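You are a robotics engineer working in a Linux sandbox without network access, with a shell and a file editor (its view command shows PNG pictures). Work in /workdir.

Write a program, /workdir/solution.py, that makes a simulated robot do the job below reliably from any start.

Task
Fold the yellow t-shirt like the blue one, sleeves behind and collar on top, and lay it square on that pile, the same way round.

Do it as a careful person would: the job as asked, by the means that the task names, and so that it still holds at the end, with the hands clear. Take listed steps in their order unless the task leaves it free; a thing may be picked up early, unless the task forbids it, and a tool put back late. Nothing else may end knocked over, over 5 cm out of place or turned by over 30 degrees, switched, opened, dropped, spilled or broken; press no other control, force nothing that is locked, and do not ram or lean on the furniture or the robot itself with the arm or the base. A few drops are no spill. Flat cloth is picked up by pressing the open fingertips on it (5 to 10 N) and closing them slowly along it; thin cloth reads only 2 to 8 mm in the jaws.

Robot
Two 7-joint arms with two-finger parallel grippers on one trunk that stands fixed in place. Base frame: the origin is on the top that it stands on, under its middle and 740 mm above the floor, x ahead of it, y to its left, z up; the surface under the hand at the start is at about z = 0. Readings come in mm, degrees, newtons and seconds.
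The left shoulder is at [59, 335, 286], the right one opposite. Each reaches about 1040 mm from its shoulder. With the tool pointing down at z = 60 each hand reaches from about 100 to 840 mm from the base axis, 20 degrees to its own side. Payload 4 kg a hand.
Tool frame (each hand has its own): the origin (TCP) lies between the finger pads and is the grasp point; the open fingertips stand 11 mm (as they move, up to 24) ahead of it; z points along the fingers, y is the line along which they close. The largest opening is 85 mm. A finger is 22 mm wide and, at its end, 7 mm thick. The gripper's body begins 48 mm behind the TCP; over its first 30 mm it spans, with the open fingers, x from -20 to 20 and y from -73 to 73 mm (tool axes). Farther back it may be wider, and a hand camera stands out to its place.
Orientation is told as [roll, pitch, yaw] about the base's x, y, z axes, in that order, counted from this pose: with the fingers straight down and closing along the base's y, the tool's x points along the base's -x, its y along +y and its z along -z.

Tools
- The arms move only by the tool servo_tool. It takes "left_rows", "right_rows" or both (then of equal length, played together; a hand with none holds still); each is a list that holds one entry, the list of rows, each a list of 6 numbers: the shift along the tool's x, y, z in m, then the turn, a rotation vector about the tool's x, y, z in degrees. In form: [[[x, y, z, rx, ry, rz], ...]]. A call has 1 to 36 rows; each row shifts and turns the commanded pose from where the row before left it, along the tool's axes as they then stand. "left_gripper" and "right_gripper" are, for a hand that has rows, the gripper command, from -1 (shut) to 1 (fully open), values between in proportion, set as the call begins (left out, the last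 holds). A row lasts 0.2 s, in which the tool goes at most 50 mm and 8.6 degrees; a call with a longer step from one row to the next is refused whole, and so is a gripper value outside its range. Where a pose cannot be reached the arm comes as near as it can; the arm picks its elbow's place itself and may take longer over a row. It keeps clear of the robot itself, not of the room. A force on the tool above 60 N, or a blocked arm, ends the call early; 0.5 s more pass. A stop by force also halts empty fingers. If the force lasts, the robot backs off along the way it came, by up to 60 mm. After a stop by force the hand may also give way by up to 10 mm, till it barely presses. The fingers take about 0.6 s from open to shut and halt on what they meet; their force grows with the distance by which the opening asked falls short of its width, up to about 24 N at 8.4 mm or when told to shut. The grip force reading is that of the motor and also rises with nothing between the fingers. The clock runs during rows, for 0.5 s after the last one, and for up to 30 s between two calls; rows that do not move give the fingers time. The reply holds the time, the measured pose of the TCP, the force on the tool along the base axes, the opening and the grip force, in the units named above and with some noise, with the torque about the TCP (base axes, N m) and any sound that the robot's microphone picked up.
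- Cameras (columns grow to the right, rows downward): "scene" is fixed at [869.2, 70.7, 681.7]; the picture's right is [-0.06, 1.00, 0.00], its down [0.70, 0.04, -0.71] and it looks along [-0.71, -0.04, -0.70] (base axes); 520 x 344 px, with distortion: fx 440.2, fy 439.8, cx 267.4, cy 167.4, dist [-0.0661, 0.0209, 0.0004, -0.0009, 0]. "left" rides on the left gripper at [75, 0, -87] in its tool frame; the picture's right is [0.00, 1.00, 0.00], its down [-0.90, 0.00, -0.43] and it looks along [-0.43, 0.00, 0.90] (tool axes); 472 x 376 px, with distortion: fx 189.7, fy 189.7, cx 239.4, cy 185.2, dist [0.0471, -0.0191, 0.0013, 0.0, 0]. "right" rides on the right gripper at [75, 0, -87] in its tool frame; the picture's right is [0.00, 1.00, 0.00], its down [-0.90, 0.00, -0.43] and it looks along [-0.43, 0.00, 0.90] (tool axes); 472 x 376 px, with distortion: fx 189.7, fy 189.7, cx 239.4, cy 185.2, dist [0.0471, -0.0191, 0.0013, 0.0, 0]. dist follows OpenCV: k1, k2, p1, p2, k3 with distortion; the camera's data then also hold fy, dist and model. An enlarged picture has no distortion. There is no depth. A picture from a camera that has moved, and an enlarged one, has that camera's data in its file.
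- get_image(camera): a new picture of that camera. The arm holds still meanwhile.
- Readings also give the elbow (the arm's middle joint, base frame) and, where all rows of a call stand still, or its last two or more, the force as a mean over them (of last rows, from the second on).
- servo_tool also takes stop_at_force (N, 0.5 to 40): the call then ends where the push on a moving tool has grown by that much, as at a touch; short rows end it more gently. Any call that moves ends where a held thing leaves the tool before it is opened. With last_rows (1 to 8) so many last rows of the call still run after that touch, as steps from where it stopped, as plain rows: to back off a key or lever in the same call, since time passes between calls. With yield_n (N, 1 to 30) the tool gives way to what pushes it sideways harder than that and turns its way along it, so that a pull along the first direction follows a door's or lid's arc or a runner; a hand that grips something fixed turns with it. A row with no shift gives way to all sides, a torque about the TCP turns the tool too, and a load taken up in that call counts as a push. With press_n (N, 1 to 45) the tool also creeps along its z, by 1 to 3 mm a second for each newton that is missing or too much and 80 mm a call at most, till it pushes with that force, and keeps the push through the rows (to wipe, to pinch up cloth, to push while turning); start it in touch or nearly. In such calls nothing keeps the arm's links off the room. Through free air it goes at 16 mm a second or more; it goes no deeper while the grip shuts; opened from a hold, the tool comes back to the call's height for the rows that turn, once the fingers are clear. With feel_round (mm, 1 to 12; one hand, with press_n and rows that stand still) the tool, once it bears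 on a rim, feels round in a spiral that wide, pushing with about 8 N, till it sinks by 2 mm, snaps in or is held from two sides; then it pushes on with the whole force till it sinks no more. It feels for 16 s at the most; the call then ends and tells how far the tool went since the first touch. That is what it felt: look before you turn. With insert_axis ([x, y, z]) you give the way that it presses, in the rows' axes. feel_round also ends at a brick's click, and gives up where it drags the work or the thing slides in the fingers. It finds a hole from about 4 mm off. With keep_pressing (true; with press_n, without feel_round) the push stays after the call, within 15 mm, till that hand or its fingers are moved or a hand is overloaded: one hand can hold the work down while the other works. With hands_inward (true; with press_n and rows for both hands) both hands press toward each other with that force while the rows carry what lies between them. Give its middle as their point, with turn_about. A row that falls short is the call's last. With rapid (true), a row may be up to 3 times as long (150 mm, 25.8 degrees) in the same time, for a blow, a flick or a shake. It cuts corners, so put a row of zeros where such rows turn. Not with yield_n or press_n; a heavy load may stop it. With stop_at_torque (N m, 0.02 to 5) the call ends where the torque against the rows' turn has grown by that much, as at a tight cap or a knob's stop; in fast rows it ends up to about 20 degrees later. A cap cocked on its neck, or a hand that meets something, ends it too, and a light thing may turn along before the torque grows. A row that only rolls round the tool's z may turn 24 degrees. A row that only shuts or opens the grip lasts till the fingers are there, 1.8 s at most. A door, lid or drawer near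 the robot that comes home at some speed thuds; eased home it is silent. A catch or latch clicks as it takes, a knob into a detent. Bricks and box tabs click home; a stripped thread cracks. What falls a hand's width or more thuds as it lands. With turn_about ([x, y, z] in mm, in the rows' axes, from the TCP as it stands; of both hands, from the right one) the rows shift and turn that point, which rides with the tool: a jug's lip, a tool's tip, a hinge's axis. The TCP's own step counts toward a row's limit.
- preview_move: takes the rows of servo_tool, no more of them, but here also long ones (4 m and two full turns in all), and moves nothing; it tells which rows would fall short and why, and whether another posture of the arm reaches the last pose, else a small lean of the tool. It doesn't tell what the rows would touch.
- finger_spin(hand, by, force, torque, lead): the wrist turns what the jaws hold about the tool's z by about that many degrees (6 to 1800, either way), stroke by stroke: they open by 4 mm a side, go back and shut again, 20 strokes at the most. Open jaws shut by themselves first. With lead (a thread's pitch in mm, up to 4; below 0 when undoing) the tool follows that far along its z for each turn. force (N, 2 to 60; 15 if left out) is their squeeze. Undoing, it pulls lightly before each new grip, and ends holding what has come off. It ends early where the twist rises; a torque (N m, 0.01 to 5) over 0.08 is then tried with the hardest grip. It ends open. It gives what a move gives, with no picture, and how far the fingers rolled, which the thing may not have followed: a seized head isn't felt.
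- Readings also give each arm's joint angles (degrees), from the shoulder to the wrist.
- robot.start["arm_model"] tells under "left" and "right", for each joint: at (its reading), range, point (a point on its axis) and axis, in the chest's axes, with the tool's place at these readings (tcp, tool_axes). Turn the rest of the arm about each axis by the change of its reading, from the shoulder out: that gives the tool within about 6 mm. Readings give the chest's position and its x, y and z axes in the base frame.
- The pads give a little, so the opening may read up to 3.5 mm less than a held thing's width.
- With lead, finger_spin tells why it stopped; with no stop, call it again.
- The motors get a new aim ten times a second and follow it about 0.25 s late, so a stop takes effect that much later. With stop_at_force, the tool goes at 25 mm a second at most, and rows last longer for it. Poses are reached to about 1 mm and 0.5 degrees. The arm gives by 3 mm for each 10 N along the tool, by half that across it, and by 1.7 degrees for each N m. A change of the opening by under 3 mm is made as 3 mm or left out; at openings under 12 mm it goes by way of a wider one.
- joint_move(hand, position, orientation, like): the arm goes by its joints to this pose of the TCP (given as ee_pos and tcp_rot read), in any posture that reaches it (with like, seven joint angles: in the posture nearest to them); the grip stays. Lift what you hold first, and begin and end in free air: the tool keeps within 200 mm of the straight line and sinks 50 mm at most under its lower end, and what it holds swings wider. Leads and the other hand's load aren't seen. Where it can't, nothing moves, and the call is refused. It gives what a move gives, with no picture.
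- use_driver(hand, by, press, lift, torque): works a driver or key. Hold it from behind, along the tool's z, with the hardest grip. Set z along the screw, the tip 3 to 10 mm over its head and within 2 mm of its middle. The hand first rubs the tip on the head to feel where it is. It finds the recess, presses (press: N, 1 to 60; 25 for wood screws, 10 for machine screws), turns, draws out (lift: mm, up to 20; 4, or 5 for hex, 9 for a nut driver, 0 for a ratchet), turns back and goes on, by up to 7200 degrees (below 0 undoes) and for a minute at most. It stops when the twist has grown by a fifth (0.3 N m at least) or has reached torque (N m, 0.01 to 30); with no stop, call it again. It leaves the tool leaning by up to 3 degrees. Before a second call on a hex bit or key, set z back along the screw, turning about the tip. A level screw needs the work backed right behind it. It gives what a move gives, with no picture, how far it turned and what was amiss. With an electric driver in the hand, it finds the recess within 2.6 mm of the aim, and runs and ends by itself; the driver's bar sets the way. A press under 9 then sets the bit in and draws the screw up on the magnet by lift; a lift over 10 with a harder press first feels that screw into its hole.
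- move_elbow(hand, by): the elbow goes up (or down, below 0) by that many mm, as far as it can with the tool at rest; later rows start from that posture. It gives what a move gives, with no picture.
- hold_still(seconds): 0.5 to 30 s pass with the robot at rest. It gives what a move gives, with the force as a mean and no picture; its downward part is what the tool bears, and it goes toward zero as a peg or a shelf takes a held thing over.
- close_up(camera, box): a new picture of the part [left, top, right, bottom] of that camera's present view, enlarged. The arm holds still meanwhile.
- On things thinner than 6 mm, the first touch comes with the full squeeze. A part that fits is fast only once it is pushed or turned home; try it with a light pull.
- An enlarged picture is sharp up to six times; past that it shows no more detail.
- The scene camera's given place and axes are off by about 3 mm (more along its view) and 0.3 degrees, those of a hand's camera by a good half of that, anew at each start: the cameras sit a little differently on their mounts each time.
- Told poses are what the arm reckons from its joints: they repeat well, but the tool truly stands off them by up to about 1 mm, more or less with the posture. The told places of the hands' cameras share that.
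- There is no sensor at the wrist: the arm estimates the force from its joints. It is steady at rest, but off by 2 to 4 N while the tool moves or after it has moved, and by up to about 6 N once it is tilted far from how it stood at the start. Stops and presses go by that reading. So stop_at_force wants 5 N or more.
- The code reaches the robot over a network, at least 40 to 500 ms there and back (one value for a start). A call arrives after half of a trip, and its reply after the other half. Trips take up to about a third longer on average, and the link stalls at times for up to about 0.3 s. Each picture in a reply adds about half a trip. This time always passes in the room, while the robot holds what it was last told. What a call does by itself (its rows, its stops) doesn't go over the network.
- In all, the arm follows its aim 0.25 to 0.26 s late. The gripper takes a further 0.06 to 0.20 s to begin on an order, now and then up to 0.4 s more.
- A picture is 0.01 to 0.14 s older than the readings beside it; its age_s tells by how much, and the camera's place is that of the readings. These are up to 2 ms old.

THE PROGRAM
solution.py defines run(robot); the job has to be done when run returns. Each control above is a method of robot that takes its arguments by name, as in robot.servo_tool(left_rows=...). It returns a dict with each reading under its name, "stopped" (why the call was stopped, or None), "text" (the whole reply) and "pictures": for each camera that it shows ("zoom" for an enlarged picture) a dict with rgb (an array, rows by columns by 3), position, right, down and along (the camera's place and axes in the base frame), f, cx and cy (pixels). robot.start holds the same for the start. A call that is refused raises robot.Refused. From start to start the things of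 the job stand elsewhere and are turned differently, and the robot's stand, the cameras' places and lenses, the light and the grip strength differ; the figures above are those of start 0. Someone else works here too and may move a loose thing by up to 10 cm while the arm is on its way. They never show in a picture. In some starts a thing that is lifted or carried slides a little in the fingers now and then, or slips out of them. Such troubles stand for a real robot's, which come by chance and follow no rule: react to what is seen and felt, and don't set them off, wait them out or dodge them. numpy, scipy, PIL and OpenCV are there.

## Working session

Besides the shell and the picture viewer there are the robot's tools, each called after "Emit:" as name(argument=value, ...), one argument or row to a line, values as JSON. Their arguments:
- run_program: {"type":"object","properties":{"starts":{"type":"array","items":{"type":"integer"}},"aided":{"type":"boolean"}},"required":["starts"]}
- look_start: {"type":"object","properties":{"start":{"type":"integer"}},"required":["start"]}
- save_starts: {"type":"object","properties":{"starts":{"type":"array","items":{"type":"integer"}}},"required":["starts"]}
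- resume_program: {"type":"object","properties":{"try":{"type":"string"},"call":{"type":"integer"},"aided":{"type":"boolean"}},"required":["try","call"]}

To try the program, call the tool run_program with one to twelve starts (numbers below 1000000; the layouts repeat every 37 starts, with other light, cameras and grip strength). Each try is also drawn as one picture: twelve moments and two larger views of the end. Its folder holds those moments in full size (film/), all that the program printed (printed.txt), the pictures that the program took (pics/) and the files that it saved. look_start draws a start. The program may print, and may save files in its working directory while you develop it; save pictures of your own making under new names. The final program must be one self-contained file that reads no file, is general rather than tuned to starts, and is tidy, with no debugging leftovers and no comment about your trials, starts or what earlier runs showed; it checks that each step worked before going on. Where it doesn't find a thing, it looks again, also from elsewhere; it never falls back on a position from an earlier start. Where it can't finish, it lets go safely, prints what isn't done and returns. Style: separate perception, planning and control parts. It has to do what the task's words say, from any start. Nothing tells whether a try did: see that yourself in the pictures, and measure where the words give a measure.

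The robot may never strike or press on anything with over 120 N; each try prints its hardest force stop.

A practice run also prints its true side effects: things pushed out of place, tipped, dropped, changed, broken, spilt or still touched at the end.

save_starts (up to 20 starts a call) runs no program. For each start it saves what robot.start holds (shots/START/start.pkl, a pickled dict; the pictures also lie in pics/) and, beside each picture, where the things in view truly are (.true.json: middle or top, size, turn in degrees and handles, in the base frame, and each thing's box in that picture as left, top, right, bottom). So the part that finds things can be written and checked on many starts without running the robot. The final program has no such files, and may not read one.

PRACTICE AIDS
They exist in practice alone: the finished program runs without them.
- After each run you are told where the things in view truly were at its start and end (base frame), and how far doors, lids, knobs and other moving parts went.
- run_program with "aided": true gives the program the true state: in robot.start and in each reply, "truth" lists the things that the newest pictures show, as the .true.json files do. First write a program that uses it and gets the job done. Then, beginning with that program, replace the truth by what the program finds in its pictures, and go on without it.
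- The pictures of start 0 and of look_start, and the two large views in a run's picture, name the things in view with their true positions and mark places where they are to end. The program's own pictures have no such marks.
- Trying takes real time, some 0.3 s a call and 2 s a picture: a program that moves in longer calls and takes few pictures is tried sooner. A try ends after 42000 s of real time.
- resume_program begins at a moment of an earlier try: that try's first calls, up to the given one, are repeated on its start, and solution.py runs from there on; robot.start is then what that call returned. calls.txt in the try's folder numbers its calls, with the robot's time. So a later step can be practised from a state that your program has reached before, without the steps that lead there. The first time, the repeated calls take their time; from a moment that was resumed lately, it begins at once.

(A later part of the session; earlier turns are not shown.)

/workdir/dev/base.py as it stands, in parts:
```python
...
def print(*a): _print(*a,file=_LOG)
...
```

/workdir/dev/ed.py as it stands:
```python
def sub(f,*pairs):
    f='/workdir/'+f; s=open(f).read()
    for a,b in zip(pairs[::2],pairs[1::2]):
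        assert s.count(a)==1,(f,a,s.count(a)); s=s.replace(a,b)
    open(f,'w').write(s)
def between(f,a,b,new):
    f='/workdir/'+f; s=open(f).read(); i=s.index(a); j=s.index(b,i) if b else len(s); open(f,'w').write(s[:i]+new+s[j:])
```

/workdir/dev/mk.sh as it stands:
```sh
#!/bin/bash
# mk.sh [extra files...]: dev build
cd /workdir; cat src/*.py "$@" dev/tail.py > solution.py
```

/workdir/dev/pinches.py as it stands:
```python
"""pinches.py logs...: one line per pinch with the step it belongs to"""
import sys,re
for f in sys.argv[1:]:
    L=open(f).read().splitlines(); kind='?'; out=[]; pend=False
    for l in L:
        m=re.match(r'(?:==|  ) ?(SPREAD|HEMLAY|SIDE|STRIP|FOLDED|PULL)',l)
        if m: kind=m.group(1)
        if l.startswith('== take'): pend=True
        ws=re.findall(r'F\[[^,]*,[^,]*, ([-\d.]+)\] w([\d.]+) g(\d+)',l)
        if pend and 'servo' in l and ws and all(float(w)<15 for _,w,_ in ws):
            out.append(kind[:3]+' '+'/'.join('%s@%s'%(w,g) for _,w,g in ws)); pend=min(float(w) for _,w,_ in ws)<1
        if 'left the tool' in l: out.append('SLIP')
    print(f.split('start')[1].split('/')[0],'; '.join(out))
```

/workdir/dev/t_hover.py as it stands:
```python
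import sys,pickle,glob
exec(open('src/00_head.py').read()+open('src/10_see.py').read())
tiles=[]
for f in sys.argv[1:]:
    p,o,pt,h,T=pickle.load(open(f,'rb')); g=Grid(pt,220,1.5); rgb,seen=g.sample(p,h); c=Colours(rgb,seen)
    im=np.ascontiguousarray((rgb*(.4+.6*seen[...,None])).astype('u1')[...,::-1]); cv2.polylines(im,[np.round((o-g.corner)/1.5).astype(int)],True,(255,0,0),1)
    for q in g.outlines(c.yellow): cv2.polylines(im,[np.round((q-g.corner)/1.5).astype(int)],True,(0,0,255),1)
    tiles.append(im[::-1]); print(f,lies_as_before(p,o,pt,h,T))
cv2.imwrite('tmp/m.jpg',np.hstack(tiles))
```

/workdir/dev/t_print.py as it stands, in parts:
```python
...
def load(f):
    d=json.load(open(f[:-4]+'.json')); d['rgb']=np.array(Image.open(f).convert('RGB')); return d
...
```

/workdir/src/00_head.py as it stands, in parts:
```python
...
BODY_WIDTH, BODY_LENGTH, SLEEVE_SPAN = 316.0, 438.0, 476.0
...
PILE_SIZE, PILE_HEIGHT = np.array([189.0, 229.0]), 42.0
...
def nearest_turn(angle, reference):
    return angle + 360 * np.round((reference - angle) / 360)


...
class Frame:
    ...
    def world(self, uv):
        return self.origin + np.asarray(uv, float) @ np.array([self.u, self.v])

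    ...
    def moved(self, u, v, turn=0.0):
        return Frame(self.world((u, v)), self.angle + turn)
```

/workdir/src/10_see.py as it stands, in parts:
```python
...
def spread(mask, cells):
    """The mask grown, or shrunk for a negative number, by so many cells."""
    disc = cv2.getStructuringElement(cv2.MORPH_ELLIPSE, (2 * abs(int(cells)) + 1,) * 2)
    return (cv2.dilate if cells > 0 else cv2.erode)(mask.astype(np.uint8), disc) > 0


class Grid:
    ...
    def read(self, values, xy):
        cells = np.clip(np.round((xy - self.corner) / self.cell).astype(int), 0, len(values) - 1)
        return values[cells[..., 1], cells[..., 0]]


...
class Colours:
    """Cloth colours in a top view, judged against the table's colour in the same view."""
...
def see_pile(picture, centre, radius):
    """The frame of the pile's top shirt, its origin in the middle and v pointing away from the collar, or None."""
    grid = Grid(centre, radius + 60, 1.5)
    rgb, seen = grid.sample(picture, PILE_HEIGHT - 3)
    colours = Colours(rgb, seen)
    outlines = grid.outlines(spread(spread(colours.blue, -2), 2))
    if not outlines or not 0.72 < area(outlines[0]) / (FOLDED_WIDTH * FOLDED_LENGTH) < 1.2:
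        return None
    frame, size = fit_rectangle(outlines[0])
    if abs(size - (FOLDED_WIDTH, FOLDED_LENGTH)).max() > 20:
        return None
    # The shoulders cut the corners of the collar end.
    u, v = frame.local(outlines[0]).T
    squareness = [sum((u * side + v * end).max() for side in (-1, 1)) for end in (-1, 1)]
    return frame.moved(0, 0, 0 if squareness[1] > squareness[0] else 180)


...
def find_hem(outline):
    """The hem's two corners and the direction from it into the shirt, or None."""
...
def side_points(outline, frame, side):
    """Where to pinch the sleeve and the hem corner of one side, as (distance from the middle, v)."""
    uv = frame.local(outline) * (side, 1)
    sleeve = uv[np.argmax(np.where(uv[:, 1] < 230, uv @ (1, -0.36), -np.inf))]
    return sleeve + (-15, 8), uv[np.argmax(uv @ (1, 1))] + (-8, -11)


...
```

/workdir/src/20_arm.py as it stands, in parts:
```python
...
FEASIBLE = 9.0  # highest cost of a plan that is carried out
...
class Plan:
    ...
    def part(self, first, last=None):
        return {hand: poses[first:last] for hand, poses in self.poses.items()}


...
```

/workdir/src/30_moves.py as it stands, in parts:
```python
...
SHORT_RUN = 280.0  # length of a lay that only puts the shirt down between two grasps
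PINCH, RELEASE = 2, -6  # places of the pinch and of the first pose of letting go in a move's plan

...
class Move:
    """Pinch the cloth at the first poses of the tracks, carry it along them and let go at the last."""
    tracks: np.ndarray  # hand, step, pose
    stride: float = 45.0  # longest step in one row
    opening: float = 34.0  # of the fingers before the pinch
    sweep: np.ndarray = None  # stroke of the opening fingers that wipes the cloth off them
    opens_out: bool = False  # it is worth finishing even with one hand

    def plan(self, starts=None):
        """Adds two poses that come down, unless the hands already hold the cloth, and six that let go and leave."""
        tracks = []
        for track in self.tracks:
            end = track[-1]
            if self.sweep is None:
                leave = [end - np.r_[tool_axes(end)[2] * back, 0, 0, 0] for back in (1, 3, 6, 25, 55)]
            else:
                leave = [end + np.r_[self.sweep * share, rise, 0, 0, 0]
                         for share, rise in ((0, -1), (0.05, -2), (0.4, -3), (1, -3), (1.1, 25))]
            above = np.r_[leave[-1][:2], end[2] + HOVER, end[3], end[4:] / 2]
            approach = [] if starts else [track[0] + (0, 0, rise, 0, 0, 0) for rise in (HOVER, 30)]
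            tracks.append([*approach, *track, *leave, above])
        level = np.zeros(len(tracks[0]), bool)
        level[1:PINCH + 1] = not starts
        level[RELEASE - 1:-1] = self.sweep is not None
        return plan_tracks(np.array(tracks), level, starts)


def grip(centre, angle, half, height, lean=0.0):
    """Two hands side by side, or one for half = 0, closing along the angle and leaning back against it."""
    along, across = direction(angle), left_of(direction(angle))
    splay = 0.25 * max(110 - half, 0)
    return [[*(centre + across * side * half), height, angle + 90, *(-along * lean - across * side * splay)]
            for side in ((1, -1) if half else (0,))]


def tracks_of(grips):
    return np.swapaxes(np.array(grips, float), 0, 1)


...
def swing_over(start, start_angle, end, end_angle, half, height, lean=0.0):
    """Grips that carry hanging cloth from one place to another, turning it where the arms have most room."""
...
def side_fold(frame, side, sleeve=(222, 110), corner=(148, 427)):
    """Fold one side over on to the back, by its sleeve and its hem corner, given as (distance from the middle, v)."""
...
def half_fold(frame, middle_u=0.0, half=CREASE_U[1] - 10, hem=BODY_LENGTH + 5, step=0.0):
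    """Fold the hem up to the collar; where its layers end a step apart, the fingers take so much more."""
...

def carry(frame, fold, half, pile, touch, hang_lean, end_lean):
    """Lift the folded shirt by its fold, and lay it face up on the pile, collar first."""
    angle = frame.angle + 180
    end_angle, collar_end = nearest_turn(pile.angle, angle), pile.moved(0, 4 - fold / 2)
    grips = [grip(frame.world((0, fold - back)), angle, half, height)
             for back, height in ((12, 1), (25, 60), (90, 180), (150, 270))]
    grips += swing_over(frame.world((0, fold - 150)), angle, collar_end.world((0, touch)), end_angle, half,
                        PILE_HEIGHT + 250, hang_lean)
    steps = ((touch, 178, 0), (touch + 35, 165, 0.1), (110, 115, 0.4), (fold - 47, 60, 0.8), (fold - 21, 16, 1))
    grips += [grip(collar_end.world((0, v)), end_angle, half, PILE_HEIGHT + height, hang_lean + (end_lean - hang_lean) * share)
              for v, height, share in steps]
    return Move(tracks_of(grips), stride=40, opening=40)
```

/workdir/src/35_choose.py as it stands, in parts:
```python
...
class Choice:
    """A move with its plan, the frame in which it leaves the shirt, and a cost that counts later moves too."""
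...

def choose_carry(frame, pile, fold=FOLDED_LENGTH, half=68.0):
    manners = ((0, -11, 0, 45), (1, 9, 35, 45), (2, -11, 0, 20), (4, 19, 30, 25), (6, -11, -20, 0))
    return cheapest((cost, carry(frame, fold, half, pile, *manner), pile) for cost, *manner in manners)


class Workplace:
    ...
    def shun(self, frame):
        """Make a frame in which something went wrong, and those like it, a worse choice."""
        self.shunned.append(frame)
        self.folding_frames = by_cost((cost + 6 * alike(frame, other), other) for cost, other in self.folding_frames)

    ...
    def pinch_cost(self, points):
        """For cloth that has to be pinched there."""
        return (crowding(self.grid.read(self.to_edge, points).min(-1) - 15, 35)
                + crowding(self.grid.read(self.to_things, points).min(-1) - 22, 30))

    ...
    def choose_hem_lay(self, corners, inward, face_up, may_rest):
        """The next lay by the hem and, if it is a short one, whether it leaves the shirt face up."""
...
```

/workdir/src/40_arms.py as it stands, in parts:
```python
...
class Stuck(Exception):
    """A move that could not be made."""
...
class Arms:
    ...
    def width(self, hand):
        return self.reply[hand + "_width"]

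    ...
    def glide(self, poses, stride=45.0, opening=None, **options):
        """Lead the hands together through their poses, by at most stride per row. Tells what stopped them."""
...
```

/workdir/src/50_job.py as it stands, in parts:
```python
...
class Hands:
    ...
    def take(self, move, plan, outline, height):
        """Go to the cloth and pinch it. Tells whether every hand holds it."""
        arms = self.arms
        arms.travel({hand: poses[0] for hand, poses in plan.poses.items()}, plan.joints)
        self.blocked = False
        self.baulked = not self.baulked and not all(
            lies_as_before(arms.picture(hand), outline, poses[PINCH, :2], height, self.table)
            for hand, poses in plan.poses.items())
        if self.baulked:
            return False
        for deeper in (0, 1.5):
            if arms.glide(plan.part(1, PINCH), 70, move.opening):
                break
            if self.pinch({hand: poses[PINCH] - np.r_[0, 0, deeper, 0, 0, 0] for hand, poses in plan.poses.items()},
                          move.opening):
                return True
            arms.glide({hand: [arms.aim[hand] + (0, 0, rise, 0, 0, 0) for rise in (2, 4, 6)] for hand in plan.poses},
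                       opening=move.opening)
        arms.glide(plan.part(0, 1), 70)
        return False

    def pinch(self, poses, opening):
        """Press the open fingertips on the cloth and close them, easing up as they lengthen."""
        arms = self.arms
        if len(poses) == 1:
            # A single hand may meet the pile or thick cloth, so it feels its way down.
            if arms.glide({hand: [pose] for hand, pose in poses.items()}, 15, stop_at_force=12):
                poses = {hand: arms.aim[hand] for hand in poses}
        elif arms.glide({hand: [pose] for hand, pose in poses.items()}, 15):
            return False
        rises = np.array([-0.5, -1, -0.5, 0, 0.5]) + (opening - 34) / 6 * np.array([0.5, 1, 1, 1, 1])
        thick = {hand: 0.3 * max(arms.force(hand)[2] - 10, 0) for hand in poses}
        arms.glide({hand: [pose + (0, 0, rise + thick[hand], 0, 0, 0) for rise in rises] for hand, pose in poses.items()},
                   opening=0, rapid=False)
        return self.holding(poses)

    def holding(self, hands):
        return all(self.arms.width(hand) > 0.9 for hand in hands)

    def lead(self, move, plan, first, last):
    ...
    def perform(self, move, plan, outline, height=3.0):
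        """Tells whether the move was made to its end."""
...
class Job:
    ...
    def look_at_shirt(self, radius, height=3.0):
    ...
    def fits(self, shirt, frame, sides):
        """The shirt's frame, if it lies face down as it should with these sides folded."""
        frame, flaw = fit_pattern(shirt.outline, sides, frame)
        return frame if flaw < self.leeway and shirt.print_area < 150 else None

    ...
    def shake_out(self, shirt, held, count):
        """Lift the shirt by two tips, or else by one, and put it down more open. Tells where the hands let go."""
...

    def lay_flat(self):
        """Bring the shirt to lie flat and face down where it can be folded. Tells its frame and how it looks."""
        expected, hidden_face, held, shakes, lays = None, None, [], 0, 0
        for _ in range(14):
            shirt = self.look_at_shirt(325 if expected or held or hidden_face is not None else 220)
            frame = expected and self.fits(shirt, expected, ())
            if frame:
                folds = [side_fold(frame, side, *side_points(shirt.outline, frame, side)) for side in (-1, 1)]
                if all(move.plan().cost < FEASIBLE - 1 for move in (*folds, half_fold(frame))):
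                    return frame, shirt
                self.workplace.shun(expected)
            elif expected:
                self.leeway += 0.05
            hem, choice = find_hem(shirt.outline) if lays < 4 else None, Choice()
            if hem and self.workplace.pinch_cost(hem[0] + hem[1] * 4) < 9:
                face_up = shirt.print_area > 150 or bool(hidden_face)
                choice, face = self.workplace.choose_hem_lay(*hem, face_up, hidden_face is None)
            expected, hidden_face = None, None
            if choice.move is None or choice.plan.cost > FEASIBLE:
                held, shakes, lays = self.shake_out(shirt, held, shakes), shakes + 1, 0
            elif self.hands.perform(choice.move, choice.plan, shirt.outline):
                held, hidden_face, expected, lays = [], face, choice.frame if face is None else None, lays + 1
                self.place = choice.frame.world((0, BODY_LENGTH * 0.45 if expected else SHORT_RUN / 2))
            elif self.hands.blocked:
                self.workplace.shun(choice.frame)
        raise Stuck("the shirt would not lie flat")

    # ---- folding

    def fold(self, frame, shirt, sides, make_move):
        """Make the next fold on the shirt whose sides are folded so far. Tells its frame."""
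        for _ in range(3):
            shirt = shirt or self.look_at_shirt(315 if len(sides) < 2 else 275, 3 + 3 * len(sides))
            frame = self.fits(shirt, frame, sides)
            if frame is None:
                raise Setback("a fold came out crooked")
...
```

View /workdir/tmp/c.png

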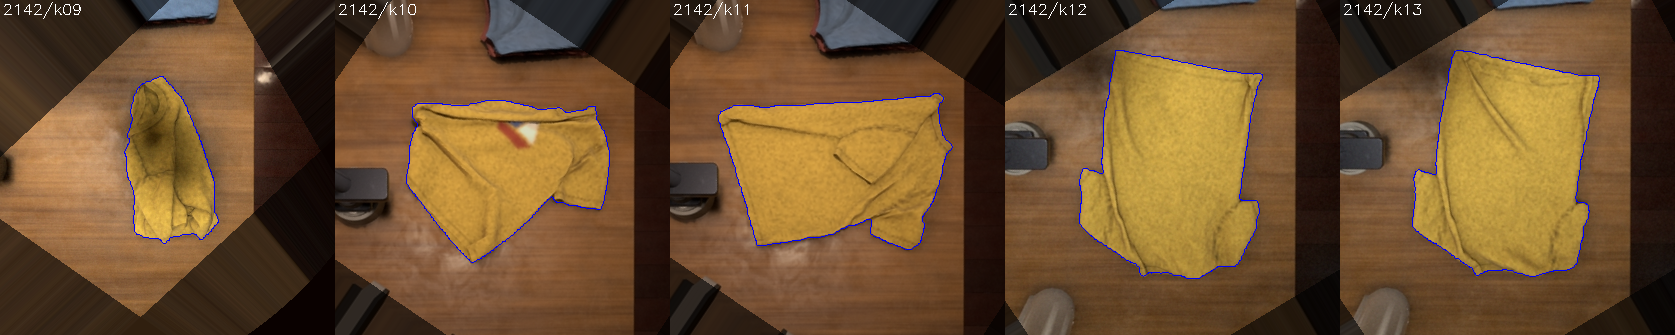

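View /workdir/tmp/m.jpg

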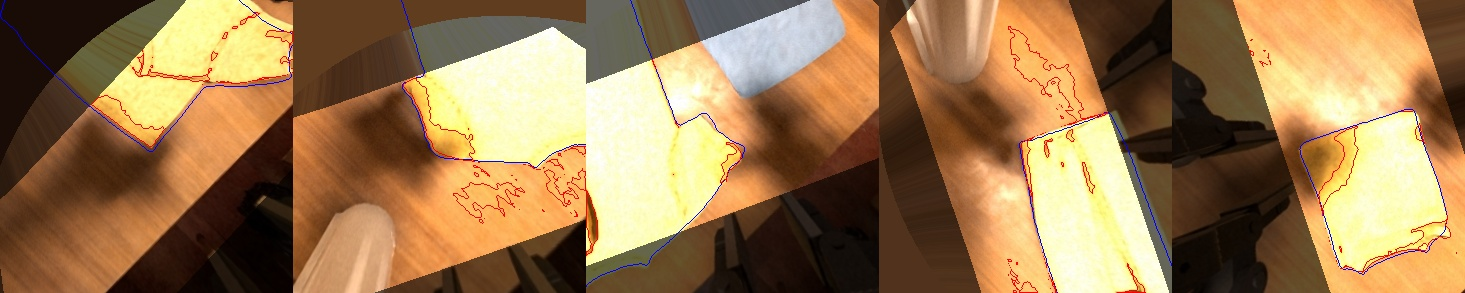

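```bash
cd /workdir && cat > tmp/e.py <<'E'
exec(open('/workdir/dev/ed.py').read())
between('src/30_moves.py','def carry(',None,'''def carry(frame, fold, half, bite, pile, touch, hang_lean, end_lean):
    """Lift the folded shirt so far in from its fold, and lay it face up on the pile, collar first.

    The fingers have to take all layers; else the side folds open while the shirt hangs.
    """
    angle, held = frame.angle + 180, fold - bite
    end_angle, collar_end = nearest_turn(pile.angle, angle), pile.moved(0, 4 - fold / 2)
    grips = [grip(frame.world((0, held - back)), angle, half, height)
             for back, height in ((0, 1), (13, 60), (78, 180), (138, 270))]
    grips += swing_over(frame.world((0, held - 138)), angle, collar_end.world((0, touch)), end_angle, half,
                        PILE_HEIGHT + 250, hang_lean)
    steps = ((touch, 190 - bite, 0), (touch + 35, 177 - bite, 0.1), (110, 127 - bite, 0.4), (held - 35, 60, 0.8), (held - 9, 16, 1))
    grips += [grip(collar_end.world((0, v)), end_angle, half, PILE_HEIGHT + height, hang_lean + (end_lean - hang_lean) * share)
              for v, height, share in steps]
    return Move(tracks_of(grips), stride=40, opening=2 * bite + 10, thickness=4.2)
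''')
sub('src/30_moves.py','''before the pinch
''','''before the pinch
    thickness: float = THINNEST  # that the pinched cloth has at least
''','PINCH, RELEASE = 2','THINNEST = 0.9  # opening that tells of cloth between the shut fingers\nPINCH, RELEASE = 2')
sub('src/35_choose.py','half=68.0):','half=68.0, bite=19.0):','carry(frame, fold, half, pile, *manner)','carry(frame, fold, half, bite, pile, *manner)')
sub('src/10_see.py','''    colours = Colours(rgb, seen)
    before =''','''    seen &= ~spread(rgb[..., 0] > 245, 2)
    colours = Colours(rgb, seen)
    before =''')
between('src/50_job.py','        for deeper in (0, 1.5):','    def pinch(','''        for deeper in (0, 1.5):
            if arms.glide(plan.part(1, PINCH), 70, move.opening):
                break
            self.pinch({hand: poses[PINCH] - np.r_[0, 0, deeper, 0, 0, 0] for hand, poses in plan.poses.items()}, move.opening)
            if self.holding(plan.poses, THINNEST if deeper else move.thickness):
                return True
            arms.glide({hand: [arms.aim[hand] + (0, 0, rise, 0, 0, 0) for rise in (2, 4, 6)] for hand in plan.poses},
                       opening=move.opening)
        arms.glide(plan.part(0, 1), 70)
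        return False

''')
sub('src/50_job.py','''for hand, pose in poses.items()}, 15):
            return False
''','''for hand, pose in poses.items()}, 15):
            return
''','''        return self.holding(poses)

    def holding(self, hands):
        return all(self.arms.width(hand) > 0.9 for hand in hands)
''','''
    def holding(self, hands, thickness=THINNEST):
        return all(thickness < self.arms.width(hand) < 20 for hand in hands)
''')
between('src/50_job.py','    def lay_flat(self)','    # ---- folding','''    def can_fold(self, shirt, frame):
        folds = [side_fold(frame, side, *side_points(shirt.outline, frame, side)) for side in (-1, 1)]
        return all(move.plan().cost < FEASIBLE - 1 for move in (*folds, half_fold(frame)))

    def lay_flat(self):
        """Bring the shirt to lie flat and face down where it can be folded. Tells its frame and how it looks."""
        work = self.workplace
        expected, hidden_face, held, shakes, lays, misfits = None, None, [], 0, 0, 0
        for _ in range(20):
            shirt = self.look_at_shirt(325 if lays or shakes else 220)
            frame = expected and self.fits(shirt, expected, ())
            if frame and self.can_fold(shirt, frame):
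                return frame, shirt
            if frame:
                work.shun(expected)
            elif expected:
                self.leeway, misfits = self.leeway + 0.05, misfits + 1
            hem, choice = find_hem(shirt.outline), Choice()
            if misfits > 1 or lays > 4:
                # A pleat may be caught at the hem; it falls out while the shirt hangs by its sleeves.
                held, shakes = hem[0] if hem else held, 1
            elif hem and work.pinch_cost(hem[0] + hem[1] * 4) < 9:
                choice, face = work.choose_hem_lay(*hem, shirt.print_area > 150 or bool(hidden_face), hidden_face is None)
            expected, hidden_face = None, None
            if choice.move is None or choice.plan.cost > FEASIBLE:
                held, shakes, lays, misfits = self.shake_out(shirt, held, shakes), shakes + 1, 0, 0
                continue
            lays += 1
            if self.hands.perform(choice.move, choice.plan, shirt.outline):
                held, hidden_face, expected = [], face, choice.frame if face is None else None
                self.place = choice.frame.world((0, BODY_LENGTH * 0.45 if expected else SHORT_RUN / 2))
            elif self.hands.blocked:
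                work.shun(choice.frame)
        raise Stuck("the shirt would not lie flat")

''')
E
python3 tmp/e.py; python3 dev/t_hover.py runs/026_start212[45]/k*_hover.pkl; python3 - <<'E'
import pickle,numpy as np
L=pickle.load(open('/workdir/tmp/layouts.pkl','rb'))
for n in (35,4,19,14): print(n,L[n]['table'].round().tolist(),L[n]['pile'],L[n]['heap']['centre'])
E
```

```text
runs/026_start2124/k03_hover.pkl True
runs/026_start2125/k05_hover.pkl True
runs/026_start2125/k08_hover.pkl True
runs/026_start2125/k11_hover.pkl True
runs/026_start2125/k14_hover.pkl True
35 [[703.0, 72.0], [244.0, 600.0], [-40.0, 600.0], [-40.0, -600.0], [31.0, -600.0]] (array([384.,  24.]), -66.0) [187.0, -191.0, 31.0]
4 [[617.0, 20.0], [36.0, 600.0], [-40.0, 600.0], [-40.0, -600.0], [-25.0, -600.0]] (array([-119.,  492.]), 56.0) [124.0, 154.0, 31.0]
19 [[859.0, 155.0], [365.0, 600.0], [-40.0, 600.0], [-40.0, -600.0], [104.0, -600.0]] (array([482.,  48.]), -16.0) [245.0, -158.0, 31.0]
14 [[741.0, -39.0], [124.0, 600.0], [-40.0, 600.0], [-40.0, -600.0], [732.0, -600.0]] (array([ 372., -454.]), -106.0) [80.0, -134.0, 31.0]
```

```bash
cd /workdir && echo "LIMIT=650" > dev/l650.py && dev/mk.sh dev/l650.py && python3 -c "
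import ast;ast.parse(open('solution.py').read())
print([2146+l for l in (8,9,17,18,20,24,25,26,27,29,30,32)], 2146%37)" && OMP_NUM_THREADS=1 python3 dev/t_plan.py 8
```

```text
[2154, 2155, 2163, 2164, 2166, 2170, 2171, 2172, 2173, 2175, 2176, 2178] 0
8 F 3.6 [ 275. -326.] 85 | tips 0.0 S 0.1/0.8 90 | up D 0.1/0.8 | dn D 0.6/1.5 [9 1 0 0]
```

Emit:
run_program(
  starts=[2154,2155,2163,2164,2166,2170,2171,2172,2173,2175,2176,2178],
)

```text
start 2154: the program ran to its end; ended at 283 s after 101 calls; force stops 0; side effects: none; picture: runs/028_start2154/film.png
truly, at the start (base frame, mm): yellow t-shirt middle [321.0, -125.0, 31.0], its own corners (two of the hem, then the upper outer ends) [[349.0, -110.0, 2.0], [320.0, -108.0, 1.0], [239.0, -58.0, 1.0], [360.0, -223.0, 2.0]], the middle of its top edge [287.0, -165.0, 2.0], 21% lying open
truly, at the end (base frame, mm): yellow t-shirt middle [332.0, 282.0, 56.0], its own corners (two of the hem, then the upper outer ends) [[247.0, 271.0, 59.0], [246.0, 329.0, 52.0], [297.0, 337.0, 61.0], [296.0, 216.0, 63.0]], the middle of its top edge [220.0, 285.0, 43.0], 26% lying open; folded blue t-shirt middle [318.0, 286.0, 31.0], turned 85.0 degrees; folded red t-shirt middle [309.0, 300.0, 10.0], turned 82.0 degrees
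The yellow shirt lies folded on the pile.

start 2155: the program ran to its end; ended at 287 s after 99 calls; force stops 0; side effects: none; picture: runs/028_start2155/film.png
truly, at the start (base frame, mm): yellow t-shirt middle [445.0, -13.0, 31.0], its own corners (two of the hem, then the upper outer ends) [[476.0, -3.0, 2.0], [447.0, 5.0, 1.0], [379.0, 71.0, 1.0], [464.0, -116.0, 2.0]], the middle of its top edge [403.0, -44.0, 2.0], 21% lying open; folded blue t-shirt middle [409.0, 364.0, 31.0], turned 85.0 degrees; folded red t-shirt middle [399.0, 377.0, 10.0], turned 82.0 degrees
truly, at the end (base frame, mm): yellow t-shirt middle [419.0, 361.0, 56.0], its own corners (two of the hem, then the upper outer ends) [[344.0, 339.0, 50.0], [349.0, 416.0, 48.0], [391.0, 374.0, 51.0], [398.0, 318.0, 51.0]], the middle of its top edge [291.0, 360.0, 38.0], 29% lying open; folded blue t-shirt middle [409.0, 364.0, 31.0], turned 85.0 degrees; folded red t-shirt middle [399.0, 377.0, 10.0], turned 82.0 degrees
The yellow shirt lies folded on the pile.

start 2163: the program ran to its end; ended at 650 s after 241 calls; force stops 0; side effects: none; picture: runs/028_start2163/film.png
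truly, at the start (base frame, mm): yellow t-shirt middle [376.0, -13.0, 31.0], its own corners (two of the hem, then the upper outer ends) [[401.0, 8.0, 2.0], [371.0, 4.0, 1.0], [282.0, 37.0, 1.0], [434.0, -100.0, 2.0]], the middle of its top edge [350.0, -58.0, 2.0], 21% lying open; folded blue t-shirt middle [409.0, 347.0, 31.0], turned 73.0 degrees; folded red t-shirt middle [402.0, 357.0, 10.0], turned 70.0 degrees
truly, at the end (base frame, mm): yellow t-shirt middle [410.0, -79.0, 16.0], its own corners (two of the hem, then the upper outer ends) [[411.0, -159.0, 11.0], [436.0, -161.0, 7.0], [417.0, -81.0, 8.0], [410.0, -126.0, 6.0]], the middle of its top edge [405.0, -195.0, 2.0], 27% lying open; folded blue t-shirt middle [408.0, 351.0, 31.0], turned 75.0 degrees; folded red t-shirt middle [401.0, 360.0, 10.0], turned 72.0 degrees
Beginning again: the folded shirt is not square
dev limit

start 2164: the program ran to its end; ended at 277 s after 98 calls; force stops 0; side effects: none; picture: runs/028_start2164/film.png
truly, at the start (base frame, mm): yellow t-shirt middle [383.0, -88.0, 31.0], its own corners (two of the hem, then the upper outer ends) [[414.0, -79.0, 2.0], [385.0, -71.0, 1.0], [316.0, -6.0, 1.0], [402.0, -192.0, 2.0]], the middle of its top edge [342.0, -120.0, 2.0], 20% lying open; folded blue t-shirt middle [369.0, 241.0, 31.0], turned 59.0 degrees; folded red t-shirt middle [366.0, 249.0, 10.0], turned 56.0 degrees
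truly, at the end (base frame, mm): yellow t-shirt middle [384.0, 229.0, 56.0], its own corners (two of the hem, then the upper outer ends) [[303.0, 250.0, 49.0], [339.0, 292.0, 48.0], [373.0, 242.0, 51.0], [353.0, 209.0, 52.0]], the middle of its top edge [273.0, 287.0, 43.0], 28% lying open; folded blue t-shirt middle [369.0, 241.0, 31.0], turned 59.0 degrees; folded red t-shirt middle [366.0, 249.0, 10.0], turned 56.0 degrees
The yellow shirt lies folded on the pile.

start 2166: the program ran to its end; ended at 267 s after 98 calls; force stops 0; side effects: none; picture: runs/028_start2166/film.png
truly, at the start (base frame, mm): yellow t-shirt middle [397.0, -216.0, 31.0], its own corners (two of the hem, then the upper outer ends) [[426.0, -203.0, 2.0], [396.0, -198.0, 1.0], [320.0, -142.0, 1.0], [428.0, -316.0, 2.0]], the middle of its top edge [359.0, -252.0, 2.0], 21% lying open; folded blue t-shirt middle [470.0, 228.0, 31.0], turned 81.0 degrees; folded red t-shirt middle [461.0, 243.0, 10.0], turned 79.0 degrees
truly, at the end (base frame, mm): yellow t-shirt middle [489.0, 229.0, 56.0], its own corners (two of the hem, then the upper outer ends) [[402.0, 204.0, 57.0], [407.0, 266.0, 49.0], [471.0, 284.0, 57.0], [472.0, 199.0, 50.0]], the middle of its top edge [369.0, 249.0, 43.0], 25% lying open; folded blue t-shirt middle [470.0, 228.0, 31.0], turned 81.0 degrees; folded red t-shirt middle [461.0, 243.0, 10.0], turned 79.0 degrees
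The yellow shirt lies folded on the pile.

start 2170: the program ran to its end; ended at 655 s after 239 calls; force stops 0; side effects: none; picture: runs/028_start2170/film.png
truly, at the start (base frame, mm): yellow t-shirt middle [365.0, -44.0, 31.0], its own corners (two of the hem, then the upper outer ends) [[397.0, -40.0, 2.0], [370.0, -27.0, 1.0], [312.0, 48.0, 1.0], [368.0, -149.0, 2.0]], the middle of its top edge [319.0, -69.0, 2.0], 21% lying open; folded blue t-shirt middle [343.0, 339.0, 31.0], turned 117.0 degrees; folded red t-shirt middle [330.0, 344.0, 10.0], turned 114.0 degrees
truly, at the end (base frame, mm): yellow t-shirt middle [273.0, 17.0, 7.0], its own corners (two of the hem, then the upper outer ends) [[524.0, 126.0, 17.0], [322.0, -96.0, 19.0], [67.0, 101.0, 7.0], [383.0, -157.0, 1.0]], the middle of its top edge [137.0, -71.0, 2.0], 57% lying open; folded blue t-shirt middle [343.0, 339.0, 31.0], turned 117.0 degrees; folded red t-shirt middle [330.0, 344.0, 10.0], turned 114.0 degrees
Beginning again: the folded shirt is not square
dev limit

start 2171: the program ran to its end; ended at 281 s after 96 calls; force stops 0; side effects: none; picture: runs/028_start2171/film.png
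truly, at the start (base frame, mm): yellow t-shirt middle [317.0, 75.0, 31.0], its own corners (two of the hem, then the upper outer ends) [[346.0, 88.0, 2.0], [317.0, 93.0, 1.0], [241.0, 150.0, 1.0], [347.0, -25.0, 2.0]], the middle of its top edge [279.0, 39.0, 2.0], 21% lying open; folded blue t-shirt middle [404.0, 447.0, 31.0], turned 110.0 degrees; folded red t-shirt middle [391.0, 449.0, 10.0], turned 108.0 degrees
truly, at the end (base frame, mm): yellow t-shirt middle [422.0, 455.0, 56.0], its own corners (two of the hem, then the upper outer ends) [[349.0, 389.0, 51.0], [342.0, 452.0, 59.0], [378.0, 499.0, 63.0], [419.0, 426.0, 50.0]], the middle of its top edge [315.0, 418.0, 43.0], 26% lying open; folded blue t-shirt middle [404.0, 447.0, 31.0], turned 110.0 degrees; folded red t-shirt middle [391.0, 449.0, 10.0], turned 108.0 degrees
The yellow shirt lies folded on the pile.

start 2172: the program ran to its end; ended at 307 s after 101 calls; force stops 0; side effects: none; picture: runs/028_start2172/film.png
truly, at the start (base frame, mm): yellow t-shirt middle [285.0, -43.0, 31.0], its own corners (two of the hem, then the upper outer ends) [[310.0, -22.0, 2.0], [280.0, -26.0, 1.0], [191.0, 8.0, 1.0], [342.0, -130.0, 2.0]], the middle of its top edge [259.0, -88.0, 2.0], 21% lying open; folded blue t-shirt middle [346.0, 323.0, 31.0], turned 96.0 degrees; folded red t-shirt middle [332.0, 326.0, 10.0], turned 93.0 degrees
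truly, at the end (base frame, mm): yellow t-shirt middle [354.0, 327.0, 55.0], its own corners (two of the hem, then the upper outer ends) [[273.0, 292.0, 47.0], [274.0, 347.0, 49.0], [313.0, 361.0, 51.0], [302.0, 251.0, 59.0]], the middle of its top edge [232.0, 319.0, 42.0], 27% lying open; folded blue t-shirt middle [346.0, 323.0, 31.0], turned 96.0 degrees; folded red t-shirt middle [332.0, 326.0, 10.0], turned 93.0 degrees
The yellow shirt lies folded on the pile.

start 2173: the program ran to its end; ended at 277 s after 105 calls; force stops 0; side effects: none; picture: runs/028_start2173/film.png
truly, at the start (base frame, mm): yellow t-shirt middle [394.0, -89.0, 31.0], its own corners (two of the hem, then the upper outer ends) [[426.0, -84.0, 2.0], [398.0, -72.0, 1.0], [339.0, 2.0, 1.0], [399.0, -194.0, 2.0]], the middle of its top edge [348.0, -115.0, 2.0], 21% lying open; folded blue t-shirt middle [431.0, 388.0, 31.0], turned 98.0 degrees
truly, at the end (base frame, mm): yellow t-shirt middle [448.0, 385.0, 57.0], its own corners (two of the hem, then the upper outer ends) [[376.0, 349.0, 55.0], [369.0, 422.0, 55.0], [426.0, 404.0, 62.0], [424.0, 321.0, 58.0]], the middle of its top edge [324.0, 359.0, 43.0], 27% lying open; folded blue t-shirt middle [431.0, 388.0, 31.0], turned 98.0 degrees; folded red t-shirt middle [418.0, 389.0, 10.0], turned 95.0 degrees
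The yellow shirt lies folded on the pile.

start 2175: the program ran to its end; ended at 272 s after 98 calls; force stops 0; side effects: none; picture: runs/028_start2175/film.png
truly, at the start (base frame, mm): yellow t-shirt middle [448.0, -27.0, 31.0], its own corners (two of the hem, then the upper outer ends) [[478.0, -15.0, 2.0], [448.0, -10.0, 1.0], [374.0, 50.0, 1.0], [475.0, -128.0, 2.0]], the middle of its top edge [409.0, -62.0, 2.0], 21% lying open; folded blue t-shirt middle [409.0, 255.0, 31.0], turned 108.0 degrees; folded red t-shirt middle [396.0, 255.0, 10.0], turned 106.0 degrees
truly, at the end (base frame, mm): yellow t-shirt middle [426.0, 259.0, 55.0], its own corners (two of the hem, then the upper outer ends) [[371.0, 202.0, 59.0], [346.0, 271.0, 56.0], [377.0, 312.0, 56.0], [412.0, 218.0, 57.0]], the middle of its top edge [316.0, 209.0, 43.0], 27% lying open; folded blue t-shirt middle [409.0, 255.0, 31.0], turned 108.0 degrees; folded red t-shirt middle [396.0, 255.0, 10.0], turned 106.0 degrees
The yellow shirt lies folded on the pile.

start 2176: the program ran to its end; ended at 312 s after 101 calls; force stops 0; side effects: none; picture: runs/028_start2176/film.png
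truly, at the start (base frame, mm): yellow t-shirt middle [408.0, -5.0, 31.0], its own corners (two of the hem, then the upper outer ends) [[439.0, 4.0, 2.0], [410.0, 12.0, 1.0], [342.0, 77.0, 1.0], [427.0, -109.0, 2.0]], the middle of its top edge [366.0, -37.0, 2.0], 21% lying open; folded blue t-shirt middle [405.0, 338.0, 31.0], turned 77.0 degrees; folded red t-shirt middle [398.0, 350.0, 10.0], turned 75.0 degrees
truly, at the end (base frame, mm): yellow t-shirt middle [420.0, 334.0, 56.0], its own corners (two of the hem, then the upper outer ends) [[333.0, 325.0, 53.0], [357.0, 395.0, 50.0], [403.0, 371.0, 63.0], [367.0, 289.0, 62.0]], the middle of its top edge [304.0, 358.0, 44.0], 27% lying open; folded blue t-shirt middle [405.0, 338.0, 31.0], turned 77.0 degrees; folded red t-shirt middle [398.0, 350.0, 10.0], turned 75.0 degrees
The yellow shirt lies folded on the pile.

start 2178: the program ran to its end; ended at 650 s after 255 calls; force stops 0; side effects: none; picture: runs/028_start2178/film.png
truly, at the start (base frame, mm): yellow t-shirt middle [300.0, -19.0, 31.0], its own corners (two of the hem, then the upper outer ends) [[331.0, -28.0, 2.0], [311.0, -6.0, 1.0], [291.0, 87.0, 1.0], [257.0, -115.0, 2.0]], the middle of its top edge [248.0, -21.0, 2.0], 21% lying open; folded blue t-shirt middle [632.0, 125.0, 31.0], turned 45.0 degrees; folded red t-shirt middle [631.0, 139.0, 10.0], turned 42.0 degrees
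truly, at the end (base frame, mm): yellow t-shirt middle [323.0, 19.0, 5.0], its own corners (two of the hem, then the upper outer ends) [[433.0, 273.0, 2.0], [129.0, 207.0, 4.0], [179.0, -124.0, 1.0], [482.0, -32.0, 1.0]], the middle of its top edge [359.0, -175.0, 2.0], 94% lying open
Beginning again: the folded shirt is not square
A move was broken off: stopped in row 8 (right hand): the held thing left the tool; the commanded pose is now the measured one
dev limit
```

```bash
cd /workdir; python3 dev/sum.py 028; python3 dev/pinches.py runs/028_start*/log.txt | sed 's/.*\(STR [^;]*; FOL[^;]*\)\(.\{0,60\}\).*/\1/' | head -12; for s in 2163 2170 2178; do echo $s; grep -v " pic " runs/028_start$s/log.txt | grep -v " joint " | grep -v servo | grep -v "== take" | sed -n '/FOLDED/,$p' | cut -c1-110 | tr '\n' '|' | cut -c1-1700; echo; done
```

```text
2154 L8 SHsssshFF flaws 0.84 0.71 0.56 | 170x213 f0.80 175x224 f0.60 (1.1,4.) 1.3 ['2319']
2155 L9 SHsssshFF flaws 0.78 0.61 0.35 | 179x225 f0.40 181x230 f0.44 (1.5,-3.8) 0.6 ['2260']
2163 L17 SHsssshFFPSHHSHHssssh flaws 0.89 0.85 0.35 | 167x221 f0.91 179x239 f1.01 (8.2,0.7) -3.2 ['3766']
2164 L18 SHsssshFF flaws 0.61 0.52 0.37 | 173x221 f0.66 180x234 f0.38 (-2.9,2.5) -0.3 ['1975']
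2166 L20 SHsssshFF flaws 0.71 0.66 0.62 | 164x214 f1.04 166x225 f0.95 (3.2,3.6) -0.3 ['2209']
2170 L24 SHsssshFFPSSSSSSHSS flaws 0.58 0.61 4.77 | 165x215 f0.99 160x233 f1.22 (-1.,-3.3) -0.8 ['4145']
2171 L25 SHsssshFF flaws 0.71 0.61 0.49 | 173x215 f0.67 176x215 f0.56 (0.7,7.8) -2.2 ['2248']
2172 L26 SHsssshFF flaws 0.83 0.48 0.43 | 169x219 f0.84 175x232 f0.57 (7.7,-1.4) -4.2 ['2202']
2173 L27 SHsssshFF flaws 0.79 0.53 0.37 | 171x220 f0.74 171x235 f0.74 (-1.1,2.4) 0.4 ['1951']
2175 L29 SHsssshFF flaws 0.79 0.73 0.49 | 168x222 f0.86 168x225 f0.87 (-1.,4.1) 0.0 ['2071']
2176 L30 SHsssshFF flaws 0.81 0.52 0.54 | 168x219 f0.88 170x229 f0.80 (3.8,4.6) -4.0 ['2260']
2178 L32 SHsssshmhFSSSSSSSmSSSH flaws 0.55 0.66 0.64 | 171x220 f1.37 (-2.8,119.5) 144.5 ['4490']
STR 2.7@31/4.4@30; FOL 8.3@10/7.7@29
STR 2.7@37/2.4@37; FOL 6.8@37/7.5@30
STR 2.4@23/2.8@23; FOL 8.4@16/8.4@23
STR 2.9@34/2.9@35; FOL 8.9@8/8.4@16
STR 2.9@41/3.5@41; FOL 8.0@18/6.7@41
STR 3.2@27/3.2@27; FOL 8.0@27/8.4@22
STR 3.2@31/3.2@31; FOL 8.1@18/8.7@16
STR 3.2@31/1.9@31; FOL 7.6@20/6.8@17
STR 2.4@28/3.2@28; FOL 6.0@28/7.6@22
STR 2.4@36/2.9@36; FOL 7.3@31/7.3@35
STR 2.2@29/2.5@29; FOL 7.2@28/8.3@16
2178 SPR 6.8@18/3.2@39; HEM 1.6@40/1.6@40; SID 3.6@40/2.8@40; SID 3.6@40/2.8@40; STR 2.4@40/2.8@39; SPR 4.4@39/4.8@40; SPR 3.2@40/6.4@16; SLIP; SPR 6.4@6/4.4@39; SPR 4.8@40/3.6@40; SPR 3.6@6/4.8@40; SPR 2.4@40/3.6@40; SPR 4.0@40/2.4@40; SPR 4.0@39/2.8@40; SPR 3.6@40/4.0@40; HEM 2.4@40/1.6@40
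2163
  FOLDED (384,-110,83.0) [167. 221.] flaw 0.91 rel [ -1.8 124.1]|  SHIRT k07 (41246, True, 722, 0)|  FOLDED (415,355,340.5) [179. 239.] flaw 1.01 rel [8.2 0.7]|  PILE None|  PILE None|  SHIRT k08 (52826, True, 972, 0)|  HEM None|== PULL [313.0, 304.0] cost 0.0 plan 0.0 (277,0,0.0)|  SHIRT k09 (47001, True, 0, 0)|  HEM None|== SPREAD [[541.0, 30.0], [265.0, -94.0]] cost 0.0 plan 0.1 (342,-113,90.0)|  SHIRT k10 (109579, True, 0, 0)|  HEM [[124.0, 182.0], [186.0, -110.0]]|== HEMLAY 0s up False cost 1.5 plan 1.9 (371,-242,85.0) rest None|  SHIRT k11 (138030, True, 596, 0)|  MATCH (363,-239,84.1) 7.6 49.8 [238. 102.]|  flaw 0.78|  HEM [[563.0, 177.0], [260.0, 209.0]]|== HEMLAY 0s up True cost 0.8 plan 0.9 (371,-242,85.0) rest None|  SHIRT k12 (139894, True, 0, 40)|  MATCH (396,-237,87.3) 7.2 54.1 [238. 102.]|  flaw 1.66|  HEM [[569.0, 189.0], [261.0, 206.0]]|== SPREAD [[232.0, -120.0], [626.0, -139.0]] cost 0.0 plan 0.3 (342,-113,90.0)|  SHIRT k13 (91377, True, 0, 0)|  HEM [[179.0, -127.0], [494.0, -120.0]]|== HEMLAY 0s up False cost 1.0 plan 1.3 (371,-242,85.0) rest None|  SHIRT k14 (140424, True, 598, 42)|  MATCH (365,-232,84.8) 8.5 46.5 [238. 102.]|  flaw 0.73|  HEM [[564.0, 191.0], [251.0, 204.0]]|== HEMLAY 0s up True cost 0.8 plan 0.9 (371,-242,85.0) rest None|  SHIRT k15 (135852, True, 0, 643)|  MATCH (404,-225,88.7) 7.9 50.3 [-238.  102.]|  flaw 0.91|  SIDE [[187.0, 146.0], [145.0, 404.0]]|  SIDE [[181.0, 79.0], [141.0, 422.0]]|  MATCH (408,-225,89.5) 8.1 50.2 [-238.  102.]|  flaw 0.89|  SIDE [[184.0, 81.0], [139.0, 424.0]]|  SHIRT k16 (101983, True, 0, 333)|  MATCH (401,-222,89.5) 7.0 46.4 [-238.  102.]|  flaw 0.85|  SIDE [[188.0, 140.0], [128.0, 418.0]]|  SHIRT k17 (7

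2170
  FOLDED (315,-168,91.0) [165. 215.] flaw 0.99 rel [ -4.9 122.6]|  SHIRT k07 (35622, True, 661, 0)|  FOLDED (343,336,26.8) [160. 233.] flaw 1.22 rel [-1.  -3.3]|  PILE None|  PILE None|  SHIRT k08 (45420, True, 868, 0)|  HEM None|== PULL [295.0, 246.0] cost 0.0 plan 0.0 (342,125,270.0)|  SHIRT k09 (39521, True, 387, 0)|  HEM None|== SPREAD [[419.0, 119.0], [328.0, -164.0]] cost 0.1 plan 0.7 (282,-161,90.0)|  SHIRT k10 (85718, True, 531, 682)|  HEM None|== SPREAD [[109.0, -78.0], [482.0, 116.0]] cost 0.1 plan 0.8 (282,-161,90.0)|  SHIRT k11 (89947, True, 0, 367)|  HEM None|== SPREAD [[128.0, -66.0], [515.0, 123.0]] cost 0.1 plan 0.8 (282,-161,90.0)|  SHIRT k12 (59812, True, 0, 640)|  HEM None|== SPREAD [[501.0, 118.0], [83.0, 6.0]] cost 0.1 plan 0.8 (282,-161,90.0)|  SHIRT k13 (41594, True, 0, 1)|  HEM None|== SPREAD [[485.0, 110.0], [204.0, -52.0]] cost 0.1 plan 0.7 (282,-161,90.0)|  SHIRT k14 (112636, True, 522, 0)|  HEM None|== SPREAD [[485.0, 112.0], [499.0, -125.0]] cost 0.1 plan 0.7 (282,-161,90.0)|  SHIRT k15 (107047, True, 0, 0)|  HEM [[172.0, 154.0], [120.0, -174.0]]|== HEMLAY 0s up False cost 4.4 plan 1.7 (275,-290,85.0) rest None|  SHIRT k16 (110971, True, 0, 0)|  MATCH (285,-301,85.9) 49.8 100.8 [-238.  102.]|  flaw 4.77|  HEM None|== SPREAD [[451.0, 119.0], [230.0, -283.0]] cost 0.3 plan 1.0 (282,-161,90.0)|  SHIRT k17 (84208, True, 0, 484)|  HEM None|== SPREAD [[106.0, -30.0], [518.0, 115.0]] cost 0.1 plan 0.8 (282,-161,90.0)|END real 4145 s|

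2178
  FOLDED (331,-62,100.5) [171. 220.] flaw 1.37 rel [ -2.8 119.5]|  PILE (633,122,316.0)|  SHIRT k09 (38575, True, 0, 0)|  HEM None|== SPREAD [[239.0, 22.0], [413.0, -137.0]] cost 0.2 plan 0.8 (271,173,275.0)|  SHIRT k10 (28682, True, 0, 0)|  HEM None|== SPREAD [[250.0, -18.0], [352.0, -142.0]] cost 0.6 plan 1.5 (271,173,275.0)|  SHIRT k11 (30881, False, 0, 1001)|  SHIRT k12 (29188, True, 38, 582)|  HEM None|== SPREAD [[38.0, 129.0], [98.0, -120.0]] cost 5.3 plan 4.6 (274,169,285.0)|  SHIRT k13 (57629, True, 0, 426)|  HEM None|== SPREAD [[189.0, -90.0], [515.0, 62.0]] cost 0.2 plan 0.9 (271,173,275.0)|  SHIRT k14 (65369, True, 292, 0)|  HEM None|== SPREAD [[165.0, 10.0], [513.0, -87.0]] cost 0.2 plan 0.8 (271,173,275.0)|  SHIRT k15 (98445, True, 0, 719)|  HEM None|== SPREAD [[443.0, 134.0], [496.0, -85.0]] cost 0.5 plan 1.3 (271,173,275.0)|  SHIRT k16 (97836, True, 0, 0)|  HEM None|== SPREAD [[118.0, 198.0], [388.0, -116.0]] cost 0.4 plan 1.2 (271,173,275.0)|  MOVED? k17|  SHIRT k18 (97625, True, 0, 0)|  HEM None|== SPREAD [[122.0, 202.0], [431.0, 201.0]] cost 0.2 plan 0.8 (271,173,275.0)|  SHIRT k19 (100623, True, 272, 17)|  HEM None|== SPREAD [[417.0, 169.0], [74.0, -131.0]] cost 0.1 plan 0.7 (271,173,275.0)|  SHIRT k20 (69827, True, 0, 0)|  HEM None|== SPREAD [[373.0, 165.0], [80.0, -125.0]] cost 0.1 plan 0.7 (271,173,275.0)|  SHIRT k21 (97690, True, 0, 73)|  HEM [[420.0, 194.0], [117.0, 143.0]]|== HEMLAY 0s up False cost 3.5 plan 2.2 (356,-179,100.0) rest None|END real 4490 s|
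```

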